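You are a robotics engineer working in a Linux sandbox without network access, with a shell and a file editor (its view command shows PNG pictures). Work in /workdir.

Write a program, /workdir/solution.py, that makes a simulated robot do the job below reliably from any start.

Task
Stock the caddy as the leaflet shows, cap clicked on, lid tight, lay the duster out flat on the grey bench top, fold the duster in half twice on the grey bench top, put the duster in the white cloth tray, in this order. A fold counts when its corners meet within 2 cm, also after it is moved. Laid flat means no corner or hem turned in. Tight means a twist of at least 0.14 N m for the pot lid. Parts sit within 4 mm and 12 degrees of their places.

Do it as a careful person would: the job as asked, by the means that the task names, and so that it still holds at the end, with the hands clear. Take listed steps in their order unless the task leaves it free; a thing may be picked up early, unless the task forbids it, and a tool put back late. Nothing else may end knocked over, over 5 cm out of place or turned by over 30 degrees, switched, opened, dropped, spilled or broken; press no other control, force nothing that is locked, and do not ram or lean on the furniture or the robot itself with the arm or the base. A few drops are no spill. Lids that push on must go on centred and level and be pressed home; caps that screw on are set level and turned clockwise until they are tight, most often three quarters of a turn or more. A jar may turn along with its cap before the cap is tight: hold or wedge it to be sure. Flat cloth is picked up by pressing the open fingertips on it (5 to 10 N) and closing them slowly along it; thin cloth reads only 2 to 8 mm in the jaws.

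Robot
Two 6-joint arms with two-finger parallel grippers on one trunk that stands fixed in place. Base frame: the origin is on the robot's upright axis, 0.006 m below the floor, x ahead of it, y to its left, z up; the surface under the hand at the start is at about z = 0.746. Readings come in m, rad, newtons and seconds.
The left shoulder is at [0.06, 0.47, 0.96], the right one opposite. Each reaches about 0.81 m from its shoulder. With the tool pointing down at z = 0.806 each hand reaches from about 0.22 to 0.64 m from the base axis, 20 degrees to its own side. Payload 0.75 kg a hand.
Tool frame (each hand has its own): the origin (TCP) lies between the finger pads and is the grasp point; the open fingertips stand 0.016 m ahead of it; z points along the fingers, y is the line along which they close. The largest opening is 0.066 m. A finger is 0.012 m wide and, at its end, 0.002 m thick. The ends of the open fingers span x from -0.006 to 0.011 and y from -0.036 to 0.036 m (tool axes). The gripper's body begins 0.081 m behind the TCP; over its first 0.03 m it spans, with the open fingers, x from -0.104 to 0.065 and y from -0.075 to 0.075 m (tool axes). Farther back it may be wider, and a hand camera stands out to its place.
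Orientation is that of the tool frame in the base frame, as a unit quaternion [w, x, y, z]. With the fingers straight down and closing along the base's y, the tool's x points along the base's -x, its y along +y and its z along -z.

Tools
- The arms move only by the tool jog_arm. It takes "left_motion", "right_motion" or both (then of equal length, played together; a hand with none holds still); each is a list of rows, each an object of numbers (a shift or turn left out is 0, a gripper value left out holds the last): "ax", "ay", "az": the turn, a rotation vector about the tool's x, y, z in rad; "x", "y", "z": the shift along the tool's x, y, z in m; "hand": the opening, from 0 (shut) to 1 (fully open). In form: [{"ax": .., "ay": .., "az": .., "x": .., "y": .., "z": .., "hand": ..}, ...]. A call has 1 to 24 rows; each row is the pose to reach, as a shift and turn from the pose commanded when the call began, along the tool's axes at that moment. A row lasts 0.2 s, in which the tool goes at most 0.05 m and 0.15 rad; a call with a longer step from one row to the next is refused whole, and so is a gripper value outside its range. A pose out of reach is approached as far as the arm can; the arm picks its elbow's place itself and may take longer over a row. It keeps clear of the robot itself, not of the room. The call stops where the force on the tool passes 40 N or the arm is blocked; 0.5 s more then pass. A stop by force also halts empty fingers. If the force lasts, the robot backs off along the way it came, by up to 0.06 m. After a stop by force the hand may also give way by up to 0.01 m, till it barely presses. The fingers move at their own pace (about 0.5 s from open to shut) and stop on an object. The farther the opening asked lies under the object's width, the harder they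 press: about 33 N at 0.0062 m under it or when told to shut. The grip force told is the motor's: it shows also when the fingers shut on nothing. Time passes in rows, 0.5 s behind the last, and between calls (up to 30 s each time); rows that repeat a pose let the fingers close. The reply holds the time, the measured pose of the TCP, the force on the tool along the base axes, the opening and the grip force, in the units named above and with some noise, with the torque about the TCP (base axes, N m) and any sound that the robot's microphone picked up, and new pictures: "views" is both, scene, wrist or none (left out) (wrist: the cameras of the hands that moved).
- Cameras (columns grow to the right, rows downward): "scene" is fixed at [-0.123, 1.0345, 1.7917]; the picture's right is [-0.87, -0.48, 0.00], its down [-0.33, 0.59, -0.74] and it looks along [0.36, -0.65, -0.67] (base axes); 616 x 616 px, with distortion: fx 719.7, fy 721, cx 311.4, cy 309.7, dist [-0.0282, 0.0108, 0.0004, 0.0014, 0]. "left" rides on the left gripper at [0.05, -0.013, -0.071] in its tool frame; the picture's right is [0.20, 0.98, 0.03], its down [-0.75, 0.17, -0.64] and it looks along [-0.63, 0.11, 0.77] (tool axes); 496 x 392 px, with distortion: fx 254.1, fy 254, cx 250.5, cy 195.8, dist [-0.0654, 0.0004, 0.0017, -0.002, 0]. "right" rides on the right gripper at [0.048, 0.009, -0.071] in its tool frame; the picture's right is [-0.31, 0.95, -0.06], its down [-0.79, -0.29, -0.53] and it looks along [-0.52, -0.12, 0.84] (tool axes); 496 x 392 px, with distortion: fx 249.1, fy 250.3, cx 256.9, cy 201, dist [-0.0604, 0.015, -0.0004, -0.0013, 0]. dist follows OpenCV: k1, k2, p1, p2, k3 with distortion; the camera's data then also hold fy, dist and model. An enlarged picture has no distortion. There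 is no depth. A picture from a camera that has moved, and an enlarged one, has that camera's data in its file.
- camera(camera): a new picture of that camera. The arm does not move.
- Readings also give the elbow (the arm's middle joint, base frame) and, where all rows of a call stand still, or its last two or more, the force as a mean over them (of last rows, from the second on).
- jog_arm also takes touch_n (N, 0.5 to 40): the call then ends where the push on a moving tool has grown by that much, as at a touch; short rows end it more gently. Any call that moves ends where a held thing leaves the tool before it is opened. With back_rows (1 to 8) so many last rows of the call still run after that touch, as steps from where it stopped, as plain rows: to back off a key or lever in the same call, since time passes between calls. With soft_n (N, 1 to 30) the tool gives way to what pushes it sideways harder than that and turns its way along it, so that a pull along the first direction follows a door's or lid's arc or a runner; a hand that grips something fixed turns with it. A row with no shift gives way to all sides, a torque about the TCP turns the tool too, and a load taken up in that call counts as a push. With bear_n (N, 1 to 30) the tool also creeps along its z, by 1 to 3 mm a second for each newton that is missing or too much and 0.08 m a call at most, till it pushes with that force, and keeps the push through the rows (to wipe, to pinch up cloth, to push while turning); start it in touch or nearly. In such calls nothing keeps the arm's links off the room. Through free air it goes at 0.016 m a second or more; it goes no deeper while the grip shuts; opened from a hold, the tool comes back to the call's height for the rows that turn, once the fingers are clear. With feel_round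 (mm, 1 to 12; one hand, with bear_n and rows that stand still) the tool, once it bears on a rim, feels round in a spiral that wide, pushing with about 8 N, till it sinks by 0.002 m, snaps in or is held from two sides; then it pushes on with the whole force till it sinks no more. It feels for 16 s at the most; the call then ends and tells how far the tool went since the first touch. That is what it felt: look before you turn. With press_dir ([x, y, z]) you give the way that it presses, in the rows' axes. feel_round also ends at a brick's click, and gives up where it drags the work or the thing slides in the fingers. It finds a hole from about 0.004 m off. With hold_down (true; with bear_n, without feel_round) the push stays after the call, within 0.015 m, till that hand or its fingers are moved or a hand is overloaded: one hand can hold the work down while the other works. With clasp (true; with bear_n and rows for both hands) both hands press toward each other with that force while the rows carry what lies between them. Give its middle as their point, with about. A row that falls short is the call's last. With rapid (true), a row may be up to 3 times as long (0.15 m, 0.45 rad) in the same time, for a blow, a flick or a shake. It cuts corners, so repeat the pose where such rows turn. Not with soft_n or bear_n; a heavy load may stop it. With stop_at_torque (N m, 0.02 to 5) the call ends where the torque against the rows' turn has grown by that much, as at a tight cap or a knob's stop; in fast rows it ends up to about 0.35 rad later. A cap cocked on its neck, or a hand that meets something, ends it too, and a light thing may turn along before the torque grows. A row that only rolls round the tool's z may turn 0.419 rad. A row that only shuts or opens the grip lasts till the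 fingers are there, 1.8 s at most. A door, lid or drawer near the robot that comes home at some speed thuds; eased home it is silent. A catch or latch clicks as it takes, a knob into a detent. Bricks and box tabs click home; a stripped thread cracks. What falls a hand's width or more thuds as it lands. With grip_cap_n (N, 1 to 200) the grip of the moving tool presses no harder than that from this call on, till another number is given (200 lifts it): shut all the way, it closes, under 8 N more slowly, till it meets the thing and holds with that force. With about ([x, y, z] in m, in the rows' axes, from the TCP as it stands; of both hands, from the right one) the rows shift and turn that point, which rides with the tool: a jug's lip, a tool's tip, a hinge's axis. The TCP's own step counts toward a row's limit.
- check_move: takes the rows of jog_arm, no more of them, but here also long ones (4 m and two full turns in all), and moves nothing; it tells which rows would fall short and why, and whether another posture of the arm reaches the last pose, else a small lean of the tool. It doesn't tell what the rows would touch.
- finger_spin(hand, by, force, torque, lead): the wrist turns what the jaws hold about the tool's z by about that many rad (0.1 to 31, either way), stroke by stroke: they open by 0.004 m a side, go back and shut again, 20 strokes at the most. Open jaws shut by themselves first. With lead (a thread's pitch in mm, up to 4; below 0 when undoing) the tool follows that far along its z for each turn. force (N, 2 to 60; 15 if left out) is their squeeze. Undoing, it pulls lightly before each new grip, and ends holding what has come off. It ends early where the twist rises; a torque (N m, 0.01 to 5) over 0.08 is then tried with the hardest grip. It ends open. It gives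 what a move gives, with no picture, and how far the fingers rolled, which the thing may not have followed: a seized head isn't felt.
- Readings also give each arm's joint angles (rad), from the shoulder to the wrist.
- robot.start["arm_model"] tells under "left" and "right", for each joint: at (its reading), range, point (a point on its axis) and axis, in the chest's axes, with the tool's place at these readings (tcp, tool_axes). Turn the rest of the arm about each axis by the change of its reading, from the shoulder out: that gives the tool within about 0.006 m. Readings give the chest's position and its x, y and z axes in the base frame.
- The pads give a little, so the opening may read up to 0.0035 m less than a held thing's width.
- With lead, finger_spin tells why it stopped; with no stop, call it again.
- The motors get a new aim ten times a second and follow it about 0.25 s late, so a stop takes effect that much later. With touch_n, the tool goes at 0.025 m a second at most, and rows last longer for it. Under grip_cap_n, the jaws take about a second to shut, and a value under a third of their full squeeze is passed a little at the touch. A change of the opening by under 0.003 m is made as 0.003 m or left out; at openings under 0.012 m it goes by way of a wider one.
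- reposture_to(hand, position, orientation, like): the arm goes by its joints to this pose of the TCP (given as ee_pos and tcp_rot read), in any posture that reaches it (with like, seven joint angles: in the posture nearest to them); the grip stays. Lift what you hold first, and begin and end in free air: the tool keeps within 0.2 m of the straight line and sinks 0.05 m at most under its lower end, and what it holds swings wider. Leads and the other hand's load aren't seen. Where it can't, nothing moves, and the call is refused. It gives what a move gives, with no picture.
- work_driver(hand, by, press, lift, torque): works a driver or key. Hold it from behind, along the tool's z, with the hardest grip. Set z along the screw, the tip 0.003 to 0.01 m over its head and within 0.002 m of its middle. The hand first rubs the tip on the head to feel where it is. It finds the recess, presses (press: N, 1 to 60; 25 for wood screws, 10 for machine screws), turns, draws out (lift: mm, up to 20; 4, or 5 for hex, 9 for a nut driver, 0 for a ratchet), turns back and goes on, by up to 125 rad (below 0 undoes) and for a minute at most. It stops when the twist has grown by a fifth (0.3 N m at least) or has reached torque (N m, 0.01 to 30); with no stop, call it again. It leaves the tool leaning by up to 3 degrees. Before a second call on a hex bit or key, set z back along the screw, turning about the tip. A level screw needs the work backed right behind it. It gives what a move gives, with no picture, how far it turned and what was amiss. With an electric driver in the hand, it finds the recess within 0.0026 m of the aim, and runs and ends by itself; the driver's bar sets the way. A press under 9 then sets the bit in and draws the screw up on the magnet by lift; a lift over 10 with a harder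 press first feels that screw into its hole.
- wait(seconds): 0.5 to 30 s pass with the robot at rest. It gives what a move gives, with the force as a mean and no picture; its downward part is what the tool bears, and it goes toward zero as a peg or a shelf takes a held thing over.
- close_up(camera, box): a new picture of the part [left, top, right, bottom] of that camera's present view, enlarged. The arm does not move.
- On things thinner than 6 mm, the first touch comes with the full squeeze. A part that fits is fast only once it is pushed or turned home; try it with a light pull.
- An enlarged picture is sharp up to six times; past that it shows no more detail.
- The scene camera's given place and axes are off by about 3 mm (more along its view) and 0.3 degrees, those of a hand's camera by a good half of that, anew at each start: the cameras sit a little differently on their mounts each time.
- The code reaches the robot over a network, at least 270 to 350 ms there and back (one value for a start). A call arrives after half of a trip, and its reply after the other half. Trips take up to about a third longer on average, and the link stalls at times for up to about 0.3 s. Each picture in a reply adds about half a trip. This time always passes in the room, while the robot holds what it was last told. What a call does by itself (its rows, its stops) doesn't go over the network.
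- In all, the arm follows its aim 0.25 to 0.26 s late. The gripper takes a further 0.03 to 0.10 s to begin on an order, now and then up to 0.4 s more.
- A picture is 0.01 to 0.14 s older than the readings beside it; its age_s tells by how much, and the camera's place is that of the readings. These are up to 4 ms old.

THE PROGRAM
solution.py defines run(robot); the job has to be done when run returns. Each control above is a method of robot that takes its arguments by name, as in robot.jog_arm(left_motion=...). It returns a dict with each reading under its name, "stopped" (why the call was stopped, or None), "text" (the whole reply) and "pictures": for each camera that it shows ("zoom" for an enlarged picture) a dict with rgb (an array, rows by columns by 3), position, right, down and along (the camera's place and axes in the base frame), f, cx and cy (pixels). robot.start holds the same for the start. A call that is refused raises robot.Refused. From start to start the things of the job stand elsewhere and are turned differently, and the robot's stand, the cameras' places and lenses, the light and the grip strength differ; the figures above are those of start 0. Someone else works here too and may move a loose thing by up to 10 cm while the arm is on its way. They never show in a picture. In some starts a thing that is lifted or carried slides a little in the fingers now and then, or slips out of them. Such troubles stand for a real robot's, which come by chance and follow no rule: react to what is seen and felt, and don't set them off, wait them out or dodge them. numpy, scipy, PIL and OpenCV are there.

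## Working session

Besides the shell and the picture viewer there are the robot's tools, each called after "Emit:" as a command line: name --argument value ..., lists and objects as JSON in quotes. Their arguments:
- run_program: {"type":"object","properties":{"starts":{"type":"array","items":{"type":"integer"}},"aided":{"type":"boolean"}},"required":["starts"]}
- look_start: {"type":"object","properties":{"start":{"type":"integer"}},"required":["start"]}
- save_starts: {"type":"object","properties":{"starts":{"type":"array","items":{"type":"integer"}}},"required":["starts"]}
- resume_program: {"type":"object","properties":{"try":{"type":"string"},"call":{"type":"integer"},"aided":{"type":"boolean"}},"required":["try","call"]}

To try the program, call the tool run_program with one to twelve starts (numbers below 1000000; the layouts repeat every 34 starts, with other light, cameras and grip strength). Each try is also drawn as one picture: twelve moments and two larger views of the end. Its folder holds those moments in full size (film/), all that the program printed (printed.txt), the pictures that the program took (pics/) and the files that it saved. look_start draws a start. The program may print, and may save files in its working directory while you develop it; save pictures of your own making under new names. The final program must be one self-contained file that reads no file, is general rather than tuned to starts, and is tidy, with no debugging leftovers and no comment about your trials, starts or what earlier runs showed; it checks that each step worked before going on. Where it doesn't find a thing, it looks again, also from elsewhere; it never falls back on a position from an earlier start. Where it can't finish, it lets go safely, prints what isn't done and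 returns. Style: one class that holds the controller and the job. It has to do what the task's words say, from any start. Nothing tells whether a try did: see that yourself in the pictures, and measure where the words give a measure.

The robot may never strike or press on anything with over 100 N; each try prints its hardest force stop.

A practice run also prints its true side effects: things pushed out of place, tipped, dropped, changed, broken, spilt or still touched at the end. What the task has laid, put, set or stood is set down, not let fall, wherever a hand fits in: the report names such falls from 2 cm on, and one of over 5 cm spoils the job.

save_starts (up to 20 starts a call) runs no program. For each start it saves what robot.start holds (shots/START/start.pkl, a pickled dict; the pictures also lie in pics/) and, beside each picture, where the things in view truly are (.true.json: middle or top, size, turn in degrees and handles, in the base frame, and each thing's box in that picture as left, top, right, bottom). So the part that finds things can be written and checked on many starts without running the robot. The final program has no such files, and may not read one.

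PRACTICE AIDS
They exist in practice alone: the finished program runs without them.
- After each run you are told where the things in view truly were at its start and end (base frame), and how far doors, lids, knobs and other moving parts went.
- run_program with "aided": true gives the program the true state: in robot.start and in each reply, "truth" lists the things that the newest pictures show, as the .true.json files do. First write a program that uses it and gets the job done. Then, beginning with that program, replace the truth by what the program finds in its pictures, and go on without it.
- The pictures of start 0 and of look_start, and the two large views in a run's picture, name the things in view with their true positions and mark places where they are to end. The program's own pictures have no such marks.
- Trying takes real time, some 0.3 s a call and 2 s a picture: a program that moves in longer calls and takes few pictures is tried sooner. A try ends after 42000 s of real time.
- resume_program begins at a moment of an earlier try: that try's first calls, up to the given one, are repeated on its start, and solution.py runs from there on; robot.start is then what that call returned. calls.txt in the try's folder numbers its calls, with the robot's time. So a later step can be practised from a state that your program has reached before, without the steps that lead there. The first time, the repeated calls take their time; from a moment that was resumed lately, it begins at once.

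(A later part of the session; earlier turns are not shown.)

```bash
cd /workdir && sed -n 1,300p src/60_stock.py
```

```text
    # ------------------------------------------------------------ planning holds

    def ease(self, hand, tool, width, skip, load=None, rises=(0.02, 0.045, 0.075), least=0.0005):
        """How good a pose is that is reached from above: the more, the better; None if it won't do."""
        q = self.posture(hand, tool)
        if joint_room(q) < -0.07 or carry(tool, hand_points(width))[:, 2].min() < self.level - 0.003:
            return None
        way = [q] + [self.posture(hand, shifted(tool, rise * UP)) for rise in rises]
        room = min(map(joint_room, way))
        gap = min(self.clearance(hand, p, width, (*skip, "bench", "duster"), load) for p in way)
        if gap < least or room < -0.07 or np.abs(way[-1] - q).max() > 0.8:
            return None
        return (min(gap, 0.015) * 50 + min(room, 0.2) + 15 * min(room, 0.0) - 0.08 * (abs(q[3]) + abs(q[5]))
                - 2 * max(0.0, 0.95 - q[2]))

    def best_hold(self, hand, load, skip=()):
        """The best way to take a thing with a given grip: (ease, tool pose, opening) or None."""
        name, grip = load
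        frame, count = self.place[name], BARS[name][0] * 2 if name in BARS else 32
        outward = bearing(frame[:3, :3].T @ (frame[:3, 3] - SHOULDER[hand])) * (name not in BARS)
        tools = [frame @ pose(about_z(outward + roll), 0) @ inverse(grip) for roll in np.arange(count) * 2 * np.pi / count]
        tools = [tool for tool in tools if abs(tool[2, 1]) < 0.3 and tool[2, 2] < 0]
        if name in BARS:
            tools = [tool for tool in tools
                     if self.clearance(hand, self.posture(hand, tool), 2 * RADIUS[name], ("duster", *BARS)) > 0.002]
        to_duster = self.place.get("duster", frame)[:3, 3] - frame[:3, 3]
        shunned = 0.7 * unit(to_duster) * (length(to_duster) < 0.14)
        for play in (0.016, 0.01, 0.007):
            width = 2 * RADIUS[name] + play
            options = [(ease - abs(tool[2, 1]) - abs(tool[:3, 1] @ shunned) + 40 * play, tool, width) for tool in tools
                       for ease in [self.ease(hand, tool, width, (name, *skip))] if ease is not None]
            if options:
                return max(options, key=lambda option: option[0])
        return None

    def best_placing(self, hand, load, goal, skip=()):
        """The best tool pose that gives a held thing a pose, turned about the upright at will."""
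        name, grip = load
        options = []
        for yaw in np.arange(32) * np.pi / 16:
            tool = hinge(about_z(yaw), carry(goal, HEIGHT[name] / 2 * UP)) @ goal @ inverse(grip)
            ease = self.ease(hand, tool, 2 * RADIUS[name] + 0.008, skip, load)
            if ease is not None:
                options.append((ease + 0.2 * (name == "stone" and abs(np.sin(2 * yaw)) < 0.1), tool))
        return max(options, key=lambda option: option[0], default=None)

    def best_carry(self, hand, name, goal, skip, grips):
        """Of some (cost, grip), the one that best suits a thing's place and its goal: (ease, grip) or None."""
        random, options = np.random.default_rng(self.mishaps), []
        for cost, grip in grips:
            hold = self.best_hold(hand, (name, grip))
            placing = hold and (goal is None and (0.0,) or self.best_placing(hand, (name, grip), goal, skip))
            if placing:
                options.append((hold[0] + placing[0] - cost + 0.07 * self.mishaps * random.normal(), grip))
        return max(options, key=lambda option: option[0], default=None)

    def seat(self, name, height=None):
        """A part's pose in the caddy, or at another height over it."""
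        hole, home = SEATS[name][:2]
        return self.place["caddy"] @ pose(np.eye(3), [*HOLES[hole][:2], home if height is None else height])

    def waysides(self, name, near, mover):
        """Poses on the bench with room for a thing, in reach of the hands that need it, the best first."""
        spots = self.work_area(0.02)
        room = np.min([distance_to(other, frame, spots + 0.008 * UP)
                       for other, frame in self.place.items() if other != name], 0) - 0.035 * (name in BARS)
        reach = np.array([length(flat(spots - SHOULDER[hand])) for hand in (HANDS if name in BARS else (mover, self.stocker))])
        cost = 0.5 * length(flat(spots - near)) - 4 * np.minimum(room, 0.08) + np.abs(reach - 0.5).sum(0)
        good = (room > 0.04) & (reach.min(0) > 0.3) & (reach.max(0) < 0.68) & (self.bench_margin(spots) > 0.05)
        stances = [np.eye(4)]
        if name in BARS:
            stances = [pose(about_y(way * np.pi / 2), [-way * HEIGHT[name] / 2, 0, RADIUS[name] + 0.002]) for way in (-1, 1)]
        return [shifted(stance, spot) for spot in spots[good][np.argsort(cost[good])][:60:6] for stance in stances]

    # ------------------------------------------------------------ picking and placing

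    def load_pose(self, hand):
        return self.tool(hand) @ self.held[hand][1]

    def holds(self, hand, name):
        return -0.007 < self.width(hand) - 2 * RADIUS[name] < 0.005 and self.now[hand + "_grasp_force"] > 8

    def sight(self, hand, name):
        """Correct a thing's place by a close look from the hand; gives how far it was off."""
        guess, middle = self.place[name], HEIGHT[name] / 2 * UP
        if name in BARS:
            view = self.look(hand, self.extent(name, margin=0.03))
            score, frame = polish([view], outline_of(name), guess, [0.015, 0.04, 0.05, 0.003, 0.001, 0.003], middle)
            self.track_rest([view])
            self.note('sight', name, score, self.miss(name, frame)); self.draw(view, [outline_of(name), outline_of('rest')], [frame, self.place['rest']], name)  #D
        else:
            score, frame = self.confirm(name, hand, guess, 0.012)
        if score < (0.4 if name == "stone" else 0.25):
            self.lost[name] = self.place.pop(name)[:3, 3]
            raise RuntimeError(f"the {name} is not where it was")
        self.place[name] = frame
        return length(carry(frame, middle) - carry(guess, middle))

    def close_on(self, hand, name, frame):
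        """Shut the jaws on a thing that has this pose, which they centre between them."""
        self.play({hand: [self.aim[hand]] * 3}, {hand: np.array([2 * RADIUS[name] + 0.002, 2 * RADIUS[name] - 0.003, 0.0])})
        self.note('closed', hand, name, self.width(hand))  #D
        if not self.holds(hand, name):
            raise RuntimeError(f"the jaws missed the {name}")
        grip = inverse(self.tool(hand)) @ frame
        pinched = carry(grip, carry(inverse(grip), PADS) * UP)
        self.held[hand] = (name, shifted(hinge(swing(grip[:3, 2], grip[:3, 2] * [1, 0, 1]), pinched) @ grip,
                                         -pinched * EY))

    def sees(self, hand, tool, name):
        """Whether a hand at this pose has a thing's foot in its camera's picture."""
        pixel = self.wide_pixels(hand, self.place[name][None, :3, 3], tool @ self.mount[hand])[0]
        return name in BARS or (pixel > 25).all() and (pixel + 25 < self.wide[hand]["rgb"].shape[1::-1]).all()

    def pick(self, hand, name, grip):
        tool = self.best_hold(hand, (name, grip))[1]
        rise = self.extent(name)[:, 2].max() - carry(tool, TIPS)[2] + 0.025
        lookouts = [shifted(tool, (rise + more) * UP - back * flat(tool[:3, 2]))
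                    for more in (0.01, 0.05, 0.1) for back in (0.0, 0.04, 0.08, 0.12, 0.18)]
        lookout = next((lookout for lookout in lookouts if self.sees(hand, lookout, name)
                        and self.clearance(hand, self.posture(hand, lookout), skip=("duster",)) > 0.003), lookouts[0])
        self.travel(hand, self.posture(hand, lookout), OPENING)
        self.sight(hand, name)
        hold = self.best_hold(hand, (name, grip))
        if not hold:
            raise RuntimeError(f"the {name} can't be taken this way")
        _, tool, width = hold
        if np.abs(self.posture(hand, tool) - self.q[hand]).max() > 0.8:
            self.travel(hand, self.posture(hand, shifted(tool, rise * UP)))
        self.slide(hand, shifted(tool, (rise - 0.012) * UP), width=width)
        if name not in BARS and self.sees(hand, self.tool(hand), name) and self.sight(hand, name) > 0.004:
            raise RuntimeError(f"the {name} has moved")
        self.approach(hand, tool, (0.007,))
        self.slide(hand, tool, touching=True)
        short = (tool - self.tool(hand))[:3, 3] @ flat(tool[:3, 2])
        if short > 0.001:
            self.slide(hand, shifted(tool, short * flat(tool[:3, 2])), touching=True)
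        self.note('pick', name, (self.tool(hand) - tool)[:3, 3] * 1000, 'lean', np.arccos(-tool[2, 2]), 'play', width - 2 * RADIUS[name], 'room', joint_room(self.q[hand]))  #D
        self.lost[name] = self.extent(name).mean(0)
        del self.place[name]
        if self.tool(hand)[2, 3] > tool[2, 3] + 0.005:
            raise RuntimeError(f"the fingers don't get round the {name}")
        self.close_on(hand, name, tool @ grip)
        self.slide(hand, shifted(tool, 0.045 * UP), 0.012)

    def put_aside(self, hand):
        """Set the load down on the bench where it can be taken better, and draw the hand back."""
        name = self.held[hand][0]
        placings = (self.best_placing(hand, self.held[hand], goal)
                    for goal in self.waysides(name, self.load_pose(hand)[:3, 3], hand))
        _, tool = next(filter(None, placings), (0, None))
        if tool is None:
            raise RuntimeError(f"there is no room to set the {name} down")
        self.travel(hand, self.posture(hand, shifted(tool, 0.045 * UP)))
        self.approach(hand, tool, (0.008,))
        self.slide(hand, shifted(tool, -0.003 * UP), 0.005, touching=True)
        self.place[name] = self.load_pose(hand)
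        if name not in BARS:
            self.place[name] = pose(np.eye(3), flat(self.place[name][:3, 3]) + self.level * UP)
        self.let_go(hand)
        if name in BARS:
            self.lost[name] = self.extent(name, self.place.pop(name)).mean(0)

    def let_go(self, hand):
        name = self.held[hand][0]
        rise = self.extent(name, self.load_pose(hand))[:, 2].max() - carry(self.tool(hand), TIPS)[2] + 0.035
        self.set_jaws(hand, 2 * RADIUS[name] + 0.009)
        self.held[hand] = None
        self.slide(hand, shifted(self.tool(hand), rise * UP))

    def meeting(self, giver, grip):
        """Tool poses of giver and taker at which a bar passes into the taker's grip."""
        taker, (name, given) = OTHER[giver], self.held[giver]
        random, options = np.random.default_rng(0), []
        for _ in range(700):
            spot = np.array([random.uniform(0.34, 0.44), random.uniform(-0.1, 0.1), self.level + random.uniform(0.07, 0.22)])
            rotation = (about_z(SENSE[giver] * np.pi / 2 + random.uniform(-0.7, 0.7)) @ about_y(random.uniform(0.6, 1.1))
                        @ about_z(random.uniform(-0.6, 0.6)))
            frame = pose(rotation, spot - 0.06 * rotation[:, 2])
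            sides = BARS[name][0]
            tools = {giver: min((frame @ pose(about_z(flip), 0) @ inverse(given) for flip in (0, np.pi)), key=lambda tool: tool[2, 2]),
                     taker: frame @ pose(about_z(random.integers(sides) * 2 * np.pi / sides), 0) @ inverse(grip)}
            postures = {hand: self.posture(hand, tools[hand]) for hand in HANDS}
            room = min(*map(joint_room, postures.values()), joint_room(self.posture(taker, shifted(tools[taker], 0.06 * frame[:3, 2]))))
            if room > 0.1:
                first, second = (carry(tool, hand_points(0.03)[hand_points(0.03)[:, 2] < -0.03]) for tool in tools.values())
                gap = min(length(first[:, None] - second).min(), *(self.clearance(hand, postures[hand]) for hand in HANDS))
                options.append((min(room, 0.4) + 30 * min(gap, 0.04) + 60 * min(gap, 0.025) - 2 * spot[2]
                                - 0.05 * sum(abs(q[3]) + abs(q[5]) for q in postures.values()), tools))
        if not options:
            raise RuntimeError("the hands can't meet")
        return max(options, key=lambda option: option[0])[1]

    def hand_over(self, giver):
        """Pass a bar that one hand holds across to the other, which takes it by its upper end."""
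        taker, name = OTHER[giver], self.held[giver][0]
        grips = [grip_of(GRIP_AT[name], lean) for lean in LEANS]
        placings = [self.best_placing(taker, (name, grip), self.seat(name), ("caddy",)) for grip in grips]
        grip = grips[np.argmax([placing[0] - 0.1 * rank if placing else -9 for rank, placing in enumerate(placings)])]
        tools = self.meeting(giver, grip)
        relation = inverse(tools[giver] @ self.held[giver][1]) @ tools[taker]
        self.travel(giver, self.posture(giver, tools[giver]))
        frame = self.load_pose(giver)
        start = shifted(frame @ relation, 0.06 * frame[:3, 2])
        self.follow({taker: self.route(taker, self.posture(taker, shifted(start, 0.04 * flat(frame[:3, 2]))))
                     + self.straight_path(taker, shifted(start, 0.04 * flat(frame[:3, 2])), start)}, {taker: 0.04})
        views = [self.look(hand, self.extent(name, frame, 0.01)) for hand in HANDS]
        score, seen = self.fit_load(views, name, frame, carry(inverse(self.held[giver][1]), PADS) * UP)
        self.note('meet', score, (inverse(frame) @ seen)[:3, 3] * 1000, np.degrees(turn_vector((inverse(frame) @ seen)[:3, :3])), self.miss(name, seen))  #D
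        for view in views: self.draw(view, outline_of(name), seen, 'meet_' + name)  #D
        if score > 0.2:
            self.held[giver] = (name, inverse(self.tool(giver)) @ seen)
            if seen[:3, 2] @ frame[:3, 2] < np.cos(0.15):
                return self.slide(taker, shifted(start, 0.06 * flat(frame[:3, 2])))
        tool = self.load_pose(giver) @ relation
        self.approach(taker, tool, (0.045, 0.012, 0.0), -frame[:3, 2])
        self.close_on(taker, name, tool @ grip)
        self.held[giver] = None
        self.set_jaws(giver, 0.034)
        self.slide(giver, self.tool(giver) @ pose(np.eye(3), -0.05 * UP))
        spine = self.arm_spine(taker, self.q[taker])[:, :3]
        self.follow({giver: self.route(giver, self.resting_posture(giver, self.caddy_corners(), spine))})

    @staticmethod
    def fit_load(views, name, guess, pivot):
        """The pose of a held part, which may have slid or swung between the pads: (score, pose)."""
        outline, spread = outline_of(name, True), [0.015, 0.05, 0.05 * (name in BARS), 0.002, 0.0012, 0.003]
        rolls = (0.0, np.pi / 6) if name == "rod" else (0.0,)
        options = [polish(views, outline, guess @ pose(about_z(roll), 0), spread, pivot) for roll in rolls]
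        slides = np.array([guess @ shifted(hinge(about_y(pitch), pivot), [x, 0, z]) for pitch, x, z in itertools.product(
            sorted(np.arange(-14, 15) * 0.06, key=abs), np.arange(-3, 4) * 0.003, np.arange(-6, 7) * 0.003)])
        scores = np.mean([agreement(view, outline, slides, 0.002) for view in views], 0)
        score, frame = polish(views, outline, slides[scores.argmax()], spread, pivot)
        return max(options + [(score - 0.04, frame)], key=lambda entry: entry[0])

    def stretched(self, hand, spot, slack):
        """The tool pose with the fingertips on a spot, or a little short of it, that strains the arm least; or None."""
        outward = bearing(spot - SHOULDER[hand])
        options = [(min(room, 0.02) - 0.01 * lean - 10 * short, tool)
                   for short in np.arange(0, slack, 0.002) for lean in np.arange(0, 1.01, 0.02)
                   for tips in [spot + 0.002 * np.sin(lean) * UP - short * heading(outward)]
                   for tool in [pose(pointing_down(outward, lean), tips) @ pose(np.eye(3), -TIPS)]
                   for room in [joint_room(self.posture(hand, tool))] if room > -0.065]
        return max(options, key=lambda option: option[0], default=(0, None))[1]

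    def drag(self, name, way):
        """Draw a low thing that can't be taken along the bench, with the fingertips on its top."""
        top = self.extent(name).mean(0) + (RADIUS[name] if name in BARS else HEIGHT[name] / 2) * UP
        hand = self.nearer_hand(top)
        tool, end = (self.stretched(hand, spot, 0.7 * RADIUS[name]) for spot in (top, top + way))
        if name not in (*BARS, "lid") or top[2] > self.level + 0.05 or tool is None or end is None:
            self.lost[name] = self.place.pop(name)[:3, 3] * UP + flat(top)
            raise RuntimeError(f"the {name} is out of reach")
        self.travel(hand, self.posture(hand, shifted(tool, 0.04 * UP)), 0.0)
        self.approach(hand, tool, (0.015, 0.003))
        self.lost[name] = self.place.pop(name)[:3, 3] * UP + flat(top) + way
        for parts in (np.zeros(3), np.linspace(0, 1, 12)):
            path = [self.posture(hand, between(tool, end, part)) for part in parts]
            self.play({hand: self.lead(hand, path) + self.strain(hand, path[0], 3.5)})
            self.note('dragged', name, (self.tool(hand) - tool)[:3, 3] * 1000, self.force(hand), self.q[hand]); self.snap('drag', top)  #D
        self.slide(hand, shifted(end, 0.05 * UP))

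    def fetch_bar(self, name):
        """Take a bar by its side, if possible with the hand that passes it on."""
        grips = [(20 * lower + 0.5 * abs(abs(lean) - 1.57) + 90 * ahead, grip_of(LOW_GRIP_AT[name] - lower, lean, ahead))
                 for lower in (0.0, 0.01, 0.02) for lean in (1.57, 1.35, 1.85, 2.15, -1.57, -1.85)
                 for ahead in (-0.004, -0.001, 0.0025)]
        frames = [self.place[name], self.place[name] @ pose(about_y(np.pi), HEIGHT[name] * UP)][:1 if name == "brush" else 2]
        for hand in (OTHER[self.stocker], self.stocker):
            options = []
            for frame in frames:
                self.place[name] = frame
                options += [(*option, frame) for option in [self.best_carry(hand, name, None, (), grips)] if option]
            if options:
                _, grip, self.place[name] = max(options, key=lambda option: option[0])
                self.note('grip', name, carry(inverse(grip), PADS) * 1000, grip[:3, 2])  #D
                return self.pick(hand, name, grip)
        middle, across = self.extent(name).mean(0), unit(np.cross(self.place[name][:3, 2], UP))
        self.drag(name, 0.03 * max((across, -across), key=lambda way: min(
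            self.bench_margin(middle + 0.02 * way) - 0.03,
            *(distance_to(other, frame, middle + 0.02 * way) for other, frame in self.place.items() if other != name))))

    def fetch(self, name):
        """Take a round part into the stocking hand, or else so that it can be put within its reach."""
        grips = [(0.12 * rank, grip_of(GRIP_AT[name], lean)) for rank, lean in enumerate(LEANS)]
        option = self.best_carry(self.stocker, name, self.seat(name), ("caddy", SEATS[name][0]), grips[:-1])
        if option:
            return self.pick(self.stocker, name, option[1])
        grips += [(1.2 + 100 * ahead, grip_of(min(GRIP_AT[name] + 0.007, HEIGHT[name] - 0.5 * ahead), lean, ahead))
                  for ahead in (0.003, 0.006, 0.008, 0.01, 0.012) for lean in (0.85, 0.92, 0.98, 1.01)]
        for hand in (self.stocker, OTHER[self.stocker]):
            possible = [entry for entry in grips if self.best_hold(hand, (name, entry[1]))]
            for goal in self.waysides(name, self.place[name][:3, 3], hand):
                option = self.best_carry(hand, name, goal, (), possible)
                if option:
                    self.note('far grip', name, carry(inverse(option[1]), TIPS) * 1000)  #D
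                    self.pick(hand, name, option[1])
                    return self.put_aside(hand)
        spot = self.place[name][:3, 3]
```

```bash
cd /workdir && grep -v SNAP runs/095_start41/notes.txt | tail -22 | cut -c1-170; echo ------; grep -v SNAP runs/095_start50/notes.txt | grep -E "pot|FAILED|>>" | cut -c1-190 | head -60; echo -----; for s in 42 52 53; do echo == $s; sed -n '1,/MARK stocked/p' runs/095_start$s/notes.txt | grep -E "FAILED|>>|closed|seat " | cut -c1-130; done
```

```text
[456 877.9] sight stone 0.765 ('vs truth', [-6.0, 1.9, 0.7], -172.0, 90)
[459 883.1] pick stone [ 0.91 -0.09  0.81] lean 0.0568 play 0.016 room 0.3089
[460 884.8] closed right stone 0.0109
[463 894.9]    >> jog_arm stopped in row 13 (right hand): the held thing left the tool; the commanded pose is now the measured one | heard: thud
[463 894.9] FAILED stock ('stone',) stopped in row 13 (right hand): the held thing left the tool; the commanded pose is now the measured one
[471 909.3] bar stone 0.6154 ('vs truth', [1.1, 3.4, -3.1], -169.0, 90)
[471 909.3] rest 0.0 ('vs truth', [-5.4, 1.2, -0.0], -69.0, 0) 111.2501
[471 909.3] grip stone [-2.5  0.  22. ] [-1.  0. -0.]
[473 916.7] rest 0.0 ('vs truth', [-5.4, 1.2, -0.0], -69.0, 0) 111.2501
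[473 916.7] sight stone 0.6515 ('vs truth', [0.3, 2.6, -0.6], -169.0, 90)
[473 916.7] FAILED stock ('stone',) the stone can't be taken this way
[473 916.7] Traceback (most recent call last):
  File "solution.py", line 2930, in run
    try: experiment(job)
         ~~~~~~~~~~^^^^^
  File "solution.py", line 2946, in experiment
    j.achieve(j.stock,n,tries=6)
    ~~~~~~~~~^^^^^^^^^^^^^^^^^^^
  File "solution.py", line 2797, in achieve
    raise RuntimeError(trouble)
RuntimeError: the stone can't be taken this way

------
[67 103.5] confirm pot left 0.5094 0.283 [ 424.54 -249.33  747.66] 0.0 ('vs truth', [99.5, -615.9, -0.0], -95.0, 0)
[68 103.5] confirm pot left 0.4737 0.283 [538.1   41.03 747.66] 0.0 ('vs truth', [212.6, -325.4, 0.0], -95.0, 0)
[69 103.5] confirm pot left 0.5248 0.3208 [ 347.02 -242.98  747.66] 0.0 ('vs truth', [22.0, -609.7, 0.0], -95.0, 0)
[123 196.8] confirm pot scene 0.4887 0.283 [551.62  38.89 747.66] 0.0 ('vs truth', [226.1, -327.5, 0.0], -95.0, 0)
[130 208.0] confirm pot left 0.5164 0.2264 [542.05  21.17 747.66] 0.0 ('vs truth', [216.6, -345.2, -0.0], -95.0, 0)
[135 214.6] confirm pot left 0.4886 0.3585 [ 421.81 -275.24  747.66] 0.0 ('vs truth', [96.9, -641.8, -0.0], -95.0, 0)
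[141 224.8] FAILED stock ('pot',) the pot was not found
[147 232.8] confirm pot scene 0.4887 0.283 [551.45  39.01 747.66] 0.0 ('vs truth', [226.0, -327.4, 0.0], -95.0, 0)
[163 259.7] FAILED stock ('pot',) the pot was not found
[169 267.7] confirm pot scene 0.4889 0.283 [551.51  38.96 747.66] 0.0 ('vs truth', [226.0, -327.4, 0.0], -95.0, 0)
[172 271.1] confirm pot right 0.7237 0.3019 [637.19 285.36 747.66] 0.0 ('vs truth', [311.3, -80.9, -0.0], -95.0, 0)
[186 295.2] FAILED stock ('pot',) the pot was not found
[192 303.3] confirm pot scene 0.4889 0.2642 [551.64  38.87 747.66] 0.0 ('vs truth', [226.2, -327.5, 0.0], -95.0, 0)
[195 306.6] confirm pot right 0.6957 0.3585 [635.73 284.48 747.66] 0.0 ('vs truth', [309.8, -81.8, -0.0], -95.0, 0)
[204 321.0] confirm pot left 0.4648 0.2453 [ 420.91 -275.37  747.66] 0.0 ('vs truth', [96.0, -642.0, -0.0], -95.0, 0)
[210 331.4] FAILED stock ('pot',) the pot was not found
[216 339.4] confirm pot scene 0.4891 0.283 [551.52  38.97 747.66] 0.0 ('vs truth', [226.0, -327.4, 0.0], -95.0, 0)
[232 366.6] FAILED stock ('pot',) the pot was not found
[238 374.5] confirm pot scene 0.4888 0.283 [551.32  39.08 747.66] 0.0 ('vs truth', [225.8, -327.3, 0.0], -95.0, 0)
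[241 378.0] confirm pot right 0.7193 0.3774 [637.26 285.11 747.66] 0.0 ('vs truth', [311.4, -81.1, -0.0], -95.0, 0)
[255 401.9] FAILED stock ('pot',) the pot was not found
RuntimeError: the pot was not found
-----
== 42
[66 104.5] closed left can 0.0334
[81 129.1] seat can 0.5054 [-0.3   0.6  -2.22] 1.028 ('vs truth', [-0.6, 0.4, -0.5], -5.0, 0)
[88 142.1] closed left oil 0.0267
[102 164.1] seat oil 0.4107 [ 0.69 -0.75 -0.52] 1.5264 ('vs truth', [0.6, 0.3, 0.0], -69.0, 0)
[109 177.1] closed left pot 0.0426
[125 204.9] seat pot 0.8489 [ 0.18 -0.57  1.8 ] 0.4187 ('vs truth', [-1.0, 1.3, 0.0], 51.0, 0)
[132 217.1] closed left cap 0.0338
[143 238.3]    >> jog_arm None | heard: snap
[147 244.0] seat cap 0.5742 [0.47 0.19 0.5 ] 1.0045 ('vs truth', [0.4, -0.6, -0.5], 96.0, 0)
[151 250.6] FAILED stock ('lid',) the lid is not where it was
[165 276.6] closed left lid 0.0461
[179 301.7] seat lid 0.7415 [ 0.08  0.54 -0.2 ] 0.7906 ('vs truth', [1.0, -0.7, -1.3], 155.0, 0)
[482 820.5] closed right brush 0.0131
[494 850.8] closed left brush 0.0131
[512 888.6] seat brush 0.4747 [-0.86 -0.03  0.21] 1.0884 ('vs truth', [1.4, -0.2, 0.0], -166.0, 0)
[518 900.4] closed right rod 0.013
[528 925.4] closed left rod 0.0115
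[561 987.1] seat rod 0.4797 [-1.61 -0.81  1.62] 5.0596 ('vs truth', [4.9, 3.9, -1.0], -56.0, 9)
[567 999.7] closed right stone 0.011
[577 1023.8] closed left stone 0.011
[595 1057.1] seat stone 0.5993 [-1.29 -1.26 -0.11] 0.4397 ('vs truth', [1.3, 2.1, 0.0], 126.0, 0)
== 52
[87 141.8] closed left can 0.0336
[126 215.4] seat can 0.5333 [ 0.1   0.36 -1.44] 0.085 ('vs truth', [0.2, -0.5, -0.5], 152.0, 0)
[132 228.6] closed left oil 0.0264
[147 253.8] seat oil 0.492 [ 0.27 -1.24  1.04] 1.4694 ('vs truth', [0.6, 0.6, 0.0], -139.0, 0)
[154 266.3] closed left pot 0.0424
[170 297.9] seat pot 0.8585 [ 0.43 -0.39  0.3 ] 1.0572 ('vs truth', [-2.1, 1.5, 0.0], 168.0, 0)
[177 312.1] closed left cap 0.0332
[188 334.1]    >> jog_arm None | heard: snap
[192 340.6] seat cap 0.5275 [ 0.11 -1.23  0.68] 1.0096 ('vs truth', [0.0, 0.2, -0.5], -81.0, 0)
[200 354.8] closed left lid 0.0456
[214 381.8] seat lid 0.3868 [ 1.07 -0.62  2.56] 2.0874 ('vs truth', [-2.1, 1.5, -1.2], 122.0, 0)
[403 735.1] FAILED stock ('brush',) the brush can't be taken this way
[414 754.1] closed right brush 0.0128
[424 779.5] closed left brush 0.013
[441 812.7] seat brush 0.4851 [-0.79 -0.45 -1.69] 0.2088 ('vs truth', [1.0, 1.3, 0.0], 75.0, 0)
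[443 816.4] FAILED stock ('rod',) the rod can't be taken this way
[453 833.2] closed right rod 0.0112
[463 858.2] closed left rod 0.0112
[489 906.7] seat rod 0.8264 [-0.03  0.57 -0.11] 0.2259 ('vs truth', [-0.6, -0.3, 0.0], 77.0, 0)
[495 917.4] closed right stone 0.0108
[505 940.9] closed left stone 0.0108
[522 974.2] seat stone 0.5915 [-0.09 -1.18  0.  ] 0.8727 ('vs truth', [0.2, 1.3, 0.0], 65.0, 0)
== 53
[99 148.1] closed left can 0.0333
[112 167.6] seat can 0.6577 [-0.47  0.03 -2.41] 0.894 ('vs truth', [0.3, -0.4, -0.5], -4.0, 0)
[119 179.2] closed left oil 0.0263
[134 204.6] seat oil 0.6199 [0.33 0.1  1.  ] 1.1644 ('vs truth', [-0.8, 1.0, -0.0], 50.0, 0)
[167 258.1] closed left pot 0.0426
[209 337.5] seat pot 0.8188 [-0.52 -0.01  0.51] 0.6118 ('vs truth', [0.1, 0.4, 0.0], 36.0, 0)
[216 349.2] closed left cap 0.0336
[227 371.4]    >> jog_arm None | heard: snap
[231 376.9] seat cap 0.6468 [-0.51 -0.5   0.28] 0.4249 ('vs truth', [-0.4, 0.1, -0.5], -169.0, 0)
[238 388.7] closed left lid 0.0459
[251 410.8] seat lid 0.6955 [-0.03 -0.33  0.46] 0.9267 ('vs truth', [1.0, 0.4, -1.3], 134.0, 0)
[464 779.0] closed right brush 0.0134
[474 803.7] closed left brush 0.0129
[491 833.5] seat brush 0.4921 [-1.   -0.06 -2.22] 1.4547 ('vs truth', [-0.2, -0.7, -0.0], 101.0, 0)
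[497 843.9] closed right rod 0.0112
[507 867.9] closed left rod 0.0112
[524 896.8] seat rod 0.776 [-0.2  -0.07 -0.26] 0.3642 ('vs truth', [-0.3, 0.7, 0.0], 128.0, 180)
[530 908.3] closed right stone 0.0109
[539 928.3] closed left stone 0.0109
[556 956.9] seat stone 0.7087 [-0.27 -0.25 -0.03] 1.1411 ('vs truth', [1.3, -0.7, -0.0], 45.0, 180)
```

```bash
cd /workdir && cat src/50_find.py
```

```text
    # ------------------------------------------------------------ finding things

    def work_area(self, cell):
        spots = level_grid(np.array([0.48, 0.0, self.level]), 0.85, cell).reshape(-1, 3)
        reach = np.min([length(flat(spots - SHOULDER[hand])) for hand in HANDS], 0)
        return spots[(reach < 0.86) & (spots[:, 0] > 0.1)]

    def extent(self, name, frame=None, margin=0.0):
        """The corners of a box round a thing."""
        frame = self.place[name] if frame is None else frame
        if name == "leaflet":
            return carry(frame, box_corners((LEAFLET_WIDTH + 2 * margin, 0.146 + 2 * margin, 0.27)) + [0, 0.073, 0])
        size = BOXES[name] if name in BOXES else (2 * RADIUS[name], 2 * RADIUS[name], HEIGHT[name])
        return carry(frame, box_corners(np.array(size) + [2 * margin, 2 * margin, 0]))

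    def on_leaflet(self, view, points):
        """Whether points show against the leaflet, whose prints look like the things."""
        if "leaflet" not in self.place:
            return np.zeros(len(points), bool)
        local = inverse(self.place["leaflet"])
        eye, points = carry(local, view["eye"]), carry(local, points)
        normal = np.cross(EX, unit(LEAFLET_RISE))
        hits = eye + (points - eye) * (eye @ normal / np.maximum((eye - points) @ normal, 1e-6))[:, None]
        return (np.abs(hits[:, 0]) < LEAFLET_WIDTH / 2) & (hits[:, 2] > 0) & (points @ normal < 0.01)

    def guesses(self, name, view, centres):
        """Likely poses of a thing that stands on the bench."""
        outline = outline_of(name)
        if name == "leaflet":
            probe = np.array([0.03, -0.13, 0.06])
        else:
            probe = self.extent(name, np.eye(4))[0, 2] * (0.32 if name in ("can", "oil") else 1.0) * UP
            centres = centres[~self.on_leaflet(view, centres + probe) & (self.bench_margin(centres) > 0)]
            if name in BOXES and "duster" in self.place:
                centres = centres[length(centres - self.place["duster"][:3, 3]) > 0.13]
        colour = cv2.dilate(tint(view, outline(EX + UP)[0][2]), np.ones((3, 3) if name in BANDS else (25, 25)))
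        front = RADIUS[name] * unit(flat(view["eye"] - centres)) if name in ("can", "oil") else 0.0
        centres = centres[sample(colour, project(view, centres + probe + front)) > 0.15]
        if name == "oil":
            unlike_cap = cv2.erode(np.maximum(view["hsv"][..., 2] - 0.3, 2 * view["hsv"][..., 1:].prod(-1)), np.ones((3, 3)))
            centres = centres[sample(unlike_cap, project(view, centres + 0.078 * UP)) < 0.3]
        if not len(centres):
            return []
        if name in BANDS:
            return likely_poses(view, outline, centres, [0.0], 0.003)
        if name == "leaflet":
            return likely_poses(view, outline, centres, np.arange(-2.5, -0.6, 0.1), 0.008)
        size = BOXES[name]
        grid = level_grid(centres.mean(0) + 0.8 * probe, np.abs(centres - centres.mean(0)).max() + size[0], 0.005)
        chart = sample(np.minimum(tint(view, outline(UP)[0][2]), 1), project(view, grid))
        chart *= ~self.on_leaflet(view, grid.reshape(-1, 3)).reshape(chart.shape)
        allowed, found = np.zeros(chart.shape, bool), []
        allowed[tuple(np.round((centres - grid[0, 0])[:, 1::-1] / 0.005).astype(int).T)] = True
        for _ in range(3):
            score, top = match_pattern(chart, grid, lambda x, y: slab_pattern(x, y, size), 0.7 * max(size) + 0.02,
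                                       np.arange(0, np.pi, 0.1), allowed)[0]
            found.append((score, shifted(top, -0.8 * probe)))
            chart *= length(grid - top[:3, 3]) > 0.7 * max(size)
        return found

    def confirm(self, name, camera, guess, doubt=0.02):
        """Look closely where a thing is thought to stand; gives how well it fits, and its pose."""
        view = self.look(camera, self.extent(name, guess, doubt))
        found = self.guesses(name, view, level_grid(guess[:3, 3], doubt, 0.002 if name in BANDS else 0.005).reshape(-1, 3))
        if not found:
            return 0.0, guess
        small = name in BANDS
        frame, shares, _ = fit_pose([view], outline_of(name), found[0][1], [0, 0, 0.1 * (not small), 0.01, 0.01, 0],
                                    (0.004, 0.002, 0.001) if small else (0.012, 0.007, 0.004))
        self.note('confirm', name, camera, found[0][0], shares[0], frame[:3, 3] * 1000, np.degrees(bearing(frame[:, 0])), self.miss(name, frame))  #D
        self.draw(view, outline_of(name), frame, name)  #D
        return (shares[0] if small else found[0][0]), frame

    def search_duster(self, view):
        grid = level_grid(np.array([0.48, 0.0, self.level + 0.015]), 0.85, 0.005)
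        chart = sample(tint(view, "cloth"), project(view, grid)) * (self.bench_margin(grid) > -0.02)
        chart = cv2.GaussianBlur(chart * ~self.on_leaflet(view, grid.reshape(-1, 3)).reshape(chart.shape), (0, 0), 11)
        self.note('duster', chart.max(), self.miss('duster', pose(np.eye(3), grid.reshape(-1, 3)[chart.argmax()])))  #D
        if chart.max() > 0.55:
            self.place["duster"] = pose(self.bench[:3, :3], grid.reshape(-1, 3)[chart.argmax()] - 0.015 * UP)

    def shows_other(self, name, view, frame):
        """Whether a thing at this pose would show where another of a like colour is known to be."""
        line = self.extent(name, frame).mean(0) - view["eye"]
        points = view["eye"] + np.outer((self.level + np.linspace(0, 0.08, 17) - view["eye"][2]) / line[2], line)
        return any(distance_to(other, self.place[other], points).min() < 0.003
                   for group in LOOK_ALIKES if name in group for other in group if other != name and other in self.place)

    def search(self, name, camera, view):
        """Look for a thing all over a view, and note its place if it is there."""
        if name == "duster":
            return self.search_duster(view)
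        guesses = [(score * (0.55 if self.shows_other(name, view, guess) else 1.0), guess)
                   for score, guess in self.guesses(name, view, self.work_area(0.004 if name in BANDS else 0.008))]
        best = (0.0, None)
        for score, guess in sorted(guesses, key=lambda entry: -entry[0])[:3]:
            if score > {"oil": 0.3}.get(name, 0.4 if name in BANDS else 0.25) and best[0] < 0.72:
                best = max(best, self.confirm(name, camera, guess), key=lambda entry: entry[0])
                self.note('   first', score)  #D
        least = {"pot": 0.7, "can": 0.55, "oil": 0.55}.get(name, 0.6 if name in BANDS else 0.3)
        if best[0] > least - 0.04 * min(self.mishaps, 4):
            self.place[name] = best[1]

    def outlook(self, hand, target, distance, yaw=0.0):
        """A posture from which a hand's camera sees a place as nearly from above as the arm allows, or None."""
        way = bearing(target - SHOULDER[hand])
        for lean in np.arange(0, 1.3, 0.1):
            q = self.posture(hand, self.viewing_pose(hand, target, pointing_down(way + yaw, lean, way),
                                                     distance * (1 + 0.4 * lean)))
            if joint_room(q) > 0.05 and self.clearance(hand, q) > 0.03:
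                return q
        return None

    def hover(self, hand, target, distance, yaw=0.0):
        q = self.outlook(hand, target, distance, yaw)
        if q is not None:
            self.travel(hand, q, OPENING)
        return q is not None

    def nearer_hand(self, place):
        return min(HANDS, key=lambda hand: length(place - SHOULDER[hand]))

    def outlooks(self, near):
        """Ever new views of the bench, as (camera, view), beginning near a place."""
        area = self.work_area(0.05)
        area = area[(self.bench_margin(area) > 0) & (area[:, 0] < 0.72)]
        nearness = 0.12 + np.exp(-(length(area - near) / 0.25) ** 2)
        self.park(np.repeat(area, np.round(8 * nearness).astype(int), 0))
        yield "scene", self.look("scene")
        spot = near
        for count in itertools.count():
            hand = self.nearer_hand(spot)
            if not self.held[hand] and self.hover(hand, spot, 0.34, 0.6 * (count % 3 - 1)):
                yield hand, self.look(hand)
            nearness *= 1 - 0.9 * np.exp(-(length(area - spot) / 0.17) ** 2)
            spot = area[(np.exp(-(length(area[:, None] - area) / 0.12) ** 2) @ nearness).argmax()]
            if count > 30:
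                return

    def survey(self, names, near, limit=9):
        """Look for things that stand on the bench until all are found."""
        for name in names:
            self.place.pop(name, None)
        for camera, view in itertools.islice(self.outlooks(near), limit):
            for name in names:
                if name not in self.place:
                    self.search(name, camera, view)
            if all(name in self.place for name in names):
                break

    def track_rest(self, views, anew=False):
        """Correct the tool rest's place if it shows in some close views."""
        if "rest" not in self.place:
            return
        guesses, outline = [self.place["rest"]], outline_of("rest")
        centres = level_grid(guesses[0][:3, 3], 0.055, 0.005).reshape(-1, 3)
        guesses += [likely_poses(view, outline, centres, np.arange(0, np.pi, 0.07), 0.003)[0][1] for view in views if anew]
        score, frame = max((polish(views, outline, guess, [0, 0, 0.08, 0.005, 0.007, 0], 0 * UP) for guess in guesses),
                           key=lambda entry: entry[0])
        self.note('rest', score, self.miss('rest', frame), np.degrees(bearing(frame[:, 0])))  #D
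        if score > 0.3:
            self.place["rest"] = frame

    def lines_tray(self, name, frame):
        """Whether a stone at this pose would only be the shadow along the tray."""
        return name == "stone" and "tray" in self.place and np.abs(
            distance_to("tray", self.place["tray"], carry(frame, [0.02 * UP, 0.08 * UP]))).max() < 0.018

    def find_bars(self, names, near):
        """Look from two sides for bars that lie near a place."""
        hand, views = self.nearer_hand(near), []
        centre = flat(near) + (self.level + 0.014) * UP
        for yaw in (-0.7, 0.7):
            if self.hover(hand, centre, 0.32 + 0.02 * (self.mishaps % 3), yaw + 0.3 * np.sin(2 * self.mishaps)):
                views.append(self.look(hand, centre + 0.17 * heading(np.arange(8) * np.pi / 4)))
        for name in names if views else ():
            guesses = [frame for view in views for score, frame in lying_poses(view, name, centre, 0.14)
                       if score > 0.2 and not self.lines_tray(name, frame)]
            score, frame = max((polish(views, outline_of(name), guess, [0.06, 0.06, 0.1, 0.003, 0.006, 0.003],
                                       0.05 * UP) for guess in guesses), key=lambda entry: entry[0], default=(0, None))
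            self.note('bar', name, score, frame is not None and self.miss(name, frame))  #D
            if score > {"brush": 0.28, "rod": 0.33, "stone": 0.46}[name]:
                lowest = carry(frame, [0.02 * UP, 0.08 * UP])[:, 2].min() - RADIUS[name]
                self.place[name] = shifted(frame, max(0.0, self.level - lowest) * UP)
        if views:
            self.track_rest(views, anew=True)
```

```bash
cd /workdir && cat src/40_look.py | sed -n 1,130p; cat dev/util.py; cat tmp/show.py; ls runs/095_start50/pics | head -80 | tr '\n' ' '
```

```text
    # ------------------------------------------------------------ cameras

    def camera_frame(self, camera):
        return self.scene_frame if camera == "scene" else self.tool(camera) @ self.mount[camera]

    def wide_pixels(self, camera, points, frame=None):
        """Where points show in a camera's plain picture."""
        wide = self.wide[camera]
        seen = carry(inverse(self.camera_frame(camera) if frame is None else frame), points)
        slopes = np.clip(seen[:, :2] / np.maximum(seen[:, 2:], 1e-3), -1.5, 1.5)
        slopes *= 1 + wide.get("dist", [0.0])[0] * (slopes ** 2).sum(1, keepdims=True)
        return slopes * wide["f"] + [wide["cx"], wide["cy"]]

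    def look(self, camera, points=None, margin=6):
        """A new view of a camera: all of it, or enlarged on some points."""
        if points is None:
            picture = self.call("camera", camera=camera)["pictures"][camera]
        else:
            size = np.array(self.wide[camera]["rgb"].shape[1::-1])
            pixels = np.clip(self.wide_pixels(camera, points), 0, size)
            half = np.clip(np.ptp(pixels, axis=0) / 2 + margin, size / 12, size / 2 - 1)
            middle = np.clip((pixels.min(0) + pixels.max(0)) / 2, half, size - 1 - half)
            box = [int(value) for value in np.r_[middle - half, middle + half]]
            picture = self.call("close_up", camera=camera, box=box)["pictures"]["zoom"]
        grey = self.grey[camera, points is not None]
        if camera == "scene":
            return make_view(picture, self.scene_frame, grey)
        tool = camera_pose(picture) @ inverse(self.told_mount[camera])
        self.q[camera] = self.sharpen(camera, self.q[camera], tool)
        return make_view(picture, self.camera_frame(camera), grey)

    def balance(self, camera, centre):
        """Correct the white balance of a camera's plain and enlarged pictures by the bench round a place."""
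        spots = level_grid(centre, 0.22, 0.008).reshape(-1, 3)
        for enlarged in (False, True):
            view = self.look(camera, spots if enlarged else None)
            colours = sample(view["image"], project(view, spots))
            value = colours.mean(1)
            plain = (value > 0.4) & (np.ptp(colours, axis=1) < 0.35 * value)
            if plain.sum() > 60:
                self.grey[camera, enlarged] *= np.percentile(colours[plain], 60, axis=0)

    def gaze(self, hand):
        """The direction, in tool axes, in which the hand's camera sees past the fingers."""
        tips = unit(TIP * UP - self.mount[hand][:3, 3])
        return about_y(0.2) @ unit(tips * [1, 0, 1])

    def viewing_pose(self, hand, target, rotation, distance):
        return pose(rotation, target - rotation @ (self.gaze(hand) * distance + self.mount[hand][:3, 3]))

    def arm_spine(self, hand, q):
        """Points along an arm, with the radius that it has there."""
        elbow, tool = arm_frames(hand, q + self.zero[hand])
        wrist, body = carry(tool, [[0, 0, -HAND_LENGTH], [-0.02, 0, -0.1]])
        links = [(SHOULDER[hand] - 0.12 * UP, elbow, 0.06), (elbow, wrist, 0.055), (wrist, body, 0.09),
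                 (body, tool[:3, 3], 0.045)]
        return np.vstack([np.c_[np.linspace(a, b, 7), np.full(7, radius)] for a, b, radius in links])

    def hidden(self, hand, q, points):
        """The share of some points that an arm would hide from the scene camera."""
        spine = self.arm_spine(hand, q)
        gaps = segment_gap(spine[:, None, :3], self.scene_frame[:3, 3], np.asarray(points)[None])
        return (gaps < spine[:, 3:]).any(0).mean()

    def resting_posture(self, hand, points=None, away_from=None):
        """A raised posture near the present one that hides little and leaves room for the other arm."""
        options = []
        for inward, reach in itertools.product(np.arange(-1.75, 0.6, 0.25), (0.22, 0.34, 0.46)):
            way = SENSE[hand] * inward
            q = backward(hand, pose(pointing_down(way), SHOULDER[hand] + reach * heading(way) + 0.11 * UP))
            cost = 0.02 * np.abs(q - self.q[hand])[:3].sum()
            if points is not None:
                cost += self.hidden(hand, q, points)
            if away_from is not None:
                spine = self.arm_spine(hand, q)
                cost += 20 * max(0.0, 0.2 - (length(spine[:, None, :3] - away_from).min(1) - spine[:, 3]).min())
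            options.append((cost, q))
        return min(options, key=lambda option: option[0])[1]

    # ------------------------------------------------------------ calibration

    def caddy_corners(self, frame=None, margin=0.0):
        frame = self.place["caddy"] if frame is None else frame
        return carry(frame, box_corners(np.array(CADDY_SIZE) + [2 * margin, 2 * margin, 0]))

    @staticmethod
    def caddy_fits(view, frame, share, least=0.1):
        """Whether the share of the caddy's outline that was found is most of what shows of it."""
        points = carry(frame, np.vstack([edge[0] for edge in caddy_outline(None)]))
        blue = cv2.dilate(tint(view, "blue"), np.ones((5, 5)))
        return share > max(least, 0.6 * (sample(blue, project(view, points)) > 0.4).mean())

    def search_caddy(self):
        """The caddy's pose as the scene camera sees it, with the fit's information, or None."""
        view = self.look("scene")
        grid = level_grid(np.array([0.45, 0.0, self.level + CADDY_SIZE[2]]), 0.9, 0.004)[:, 90:-90]
        chart = sample(np.minimum(tint(view, "blue"), 1), project(view, grid))
        tried, found = [], []
        for _, top in match_pattern(chart, grid, caddy_pattern, 0.125, np.arange(72) * np.pi / 36):
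            guess = shifted(top, -CADDY_SIZE[2] * UP)
            if any(np.abs(self.caddy_corners(guess) - corners).max() < 0.05 for corners in tried):
                continue
            tried.append(self.caddy_corners(guess))
            view = self.look("scene", self.caddy_corners(guess, 0.015))
            frame, shares, information = align_caddy(view, guess)
            self.note('search_caddy', shares, self.caddy_fits(view, frame, shares[0]), frame[:3, 3])  #D
            if shares[0] > 0.55 - 0.04 * len(self.seated) and self.caddy_fits(view, frame, shares[0]) and frame[2, 2] > 0.98:
                found.append((shares[0], frame, information))
            if len(tried) == 4 or shares[0] > 0.8:
                break
        return max(found, key=lambda entry: entry[0])[1:] if found else None

    def move_caddy(self, frame):
        self.place["caddy"] = pose(about_z(bearing(frame[:, 0])), flat(frame[:3, 3]) + self.level * UP)
        for name in self.seated:
            self.place[name] = self.seat(name)

    def refind_caddy(self):
        """Look for the caddy again; gives how far it has moved."""
        before = self.caddy_corners()
        for margin in (0.08, 0.02, 0.16):
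            self.park(np.vstack([before, self.caddy_corners(margin=margin)]))
            found = self.search_caddy()
            if found:
                self.move_caddy(found[0])
                view = self.look("scene", self.caddy_corners(margin=0.015))
                self.move_caddy(fit_pose([view], caddy_outline, self.place["caddy"], [0, 0, 0.05, 0.01, 0.01, 0],
                                         (0.008, 0.004, 0.002, 0.001))[0])
                return length(self.caddy_corners() - before).max()
        raise RuntimeError("the caddy was not found")
import sys,glob,json,pickle;sys.path[:0]=['/workdir/dev','/workdir/tmp']
from lib import *
from mont import mont
def views(run):
    """call number -> (view loader, log entry)"""
    run=sorted(glob.glob(f'/workdir/runs/{run}*'),key=len)[0];log=pickle.load(open(run+'/log.pkl','rb'))
    fs=sorted(glob.glob(run+'/pics/*.png'),key=lambda f:int(f.split('/')[-1].split('_')[0]));ls=[l for l in log if l['control'] in('camera','close_up')]
    fs=fs[len(fs)-len(ls):]
    return {l['n']:(f,l) for f,l in zip(fs,ls)}
def load(e):
    f,l=e;p=json.load(open(f[:-3]+'json'));p['rgb']=cv2.imread(f)[...,::-1];return make_view(p,l['frame'],l['grey'])
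def state(run,name=''):
    run=sorted(glob.glob(f'/workdir/runs/{run}*'),key=len)[0];f=sorted(glob.glob(f'{run}/state_*{name}.pkl'),key=lambda f:int(f.split('state_')[1].split('_')[0]))[-1]
    j=Dev.__new__(Dev);j.__dict__.update(pickle.load(open(f,'rb')));j.note=print;return j
def bgr(im): return (im*150).clip(0,255).astype(np.uint8)[...,::-1].copy()
def topdown(v,c,half=.25,cell=.001): return bgr(sample(v['image'],project(v,level_grid(np.array(c),half,cell)[::-1,::-1].transpose(1,0,2))))
"""show.py COLS W item... ; item = RUN:N (view of call N), RUN:fN (fit pictures of call N), or a file"""
from dev.util import *
cols,w=int(sys.argv[1]),int(sys.argv[2]);ims=[];C={}
for a in sys.argv[3:]:
    if ':' not in a: L=[cv2.imread(a)]
    else:
        run,ns=a.split(':');L=[]
        for n in ns.split(','):
            if n[0]=='f': L+=[cv2.imread(f) for f in sorted(glob.glob(f'runs/{run}/fit_{int(n[1:]):03d}_*'))]
            else:
                V=C.setdefault(run,None) or views(run);C[run]=V;k=max(k for k in V if k<=int(n));L.append(bgr(load(V[k])['image']))
    for im in L:
        s=w/max(im.shape[:2]);im=cv2.resize(im,None,fx=s,fy=s,interpolation=cv2.INTER_AREA);cv2.putText(im,a[-22:],(3,12),0,.4,(255,255,255));ims.append(im)
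H=max(i.shape[0] for i in ims);ims=[np.pad(i,((0,H-i.shape[0]),(0,w-i.shape[1]),(0,0))) for i in ims]
while len(ims)%cols: ims.append(ims[0]*0)
cv2.imwrite('tmp/o.png',np.vstack([np.hstack(ims[i:i+cols]) for i in range(0,len(ims),cols)]))
000_left.json 000_left.png 000_right.json 000_right.png 000_scene.json 000_scene.png 003_scene.json 003_scene.png 004_zoom.json 004_zoom.png 005_scene.json 005_scene.png 006_zoom.json 006_zoom.png 007_scene.json 007_scene.png 008_scene.json 008_scene.png 009_zoom.json 009_zoom.png 010_zoom.json 010_zoom.png 011_zoom.json 011_zoom.png 012_zoom.json 012_zoom.png 013_zoom.json 013_zoom.png 015_zoom.json 015_zoom.png 016_zoom.json 016_zoom.png 020_right.json 020_right.png 021_zoom.json 021_zoom.png 022_zoom.json 022_zoom.png 024_right.json 024_right.png 025_zoom.json 025_zoom.png 027_zoom.json 027_zoom.png 029_zoom.json 029_zoom.png 032_zoom.json 032_zoom.png 035_zoom.json 035_zoom.png 037_zoom.json 037_zoom.png 040_zoom.json 040_zoom.png 044_left.json 044_left.png 045_zoom.json 045_zoom.png 046_zoom.json 046_zoom.png 048_left.json 048_left.png 049_zoom.json 049_zoom.png 050_zoom.json 050_zoom.png 053_zoom.json 053_zoom.png 056_zoom.json 056_zoom.png 059_zoom.json 059_zoom.png 061_zoom.json 061_zoom.png 064_zoom.json 064_zoom.png 066_scene.json 066_scene.png 067_zoom.json 067_zoom.png 
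```

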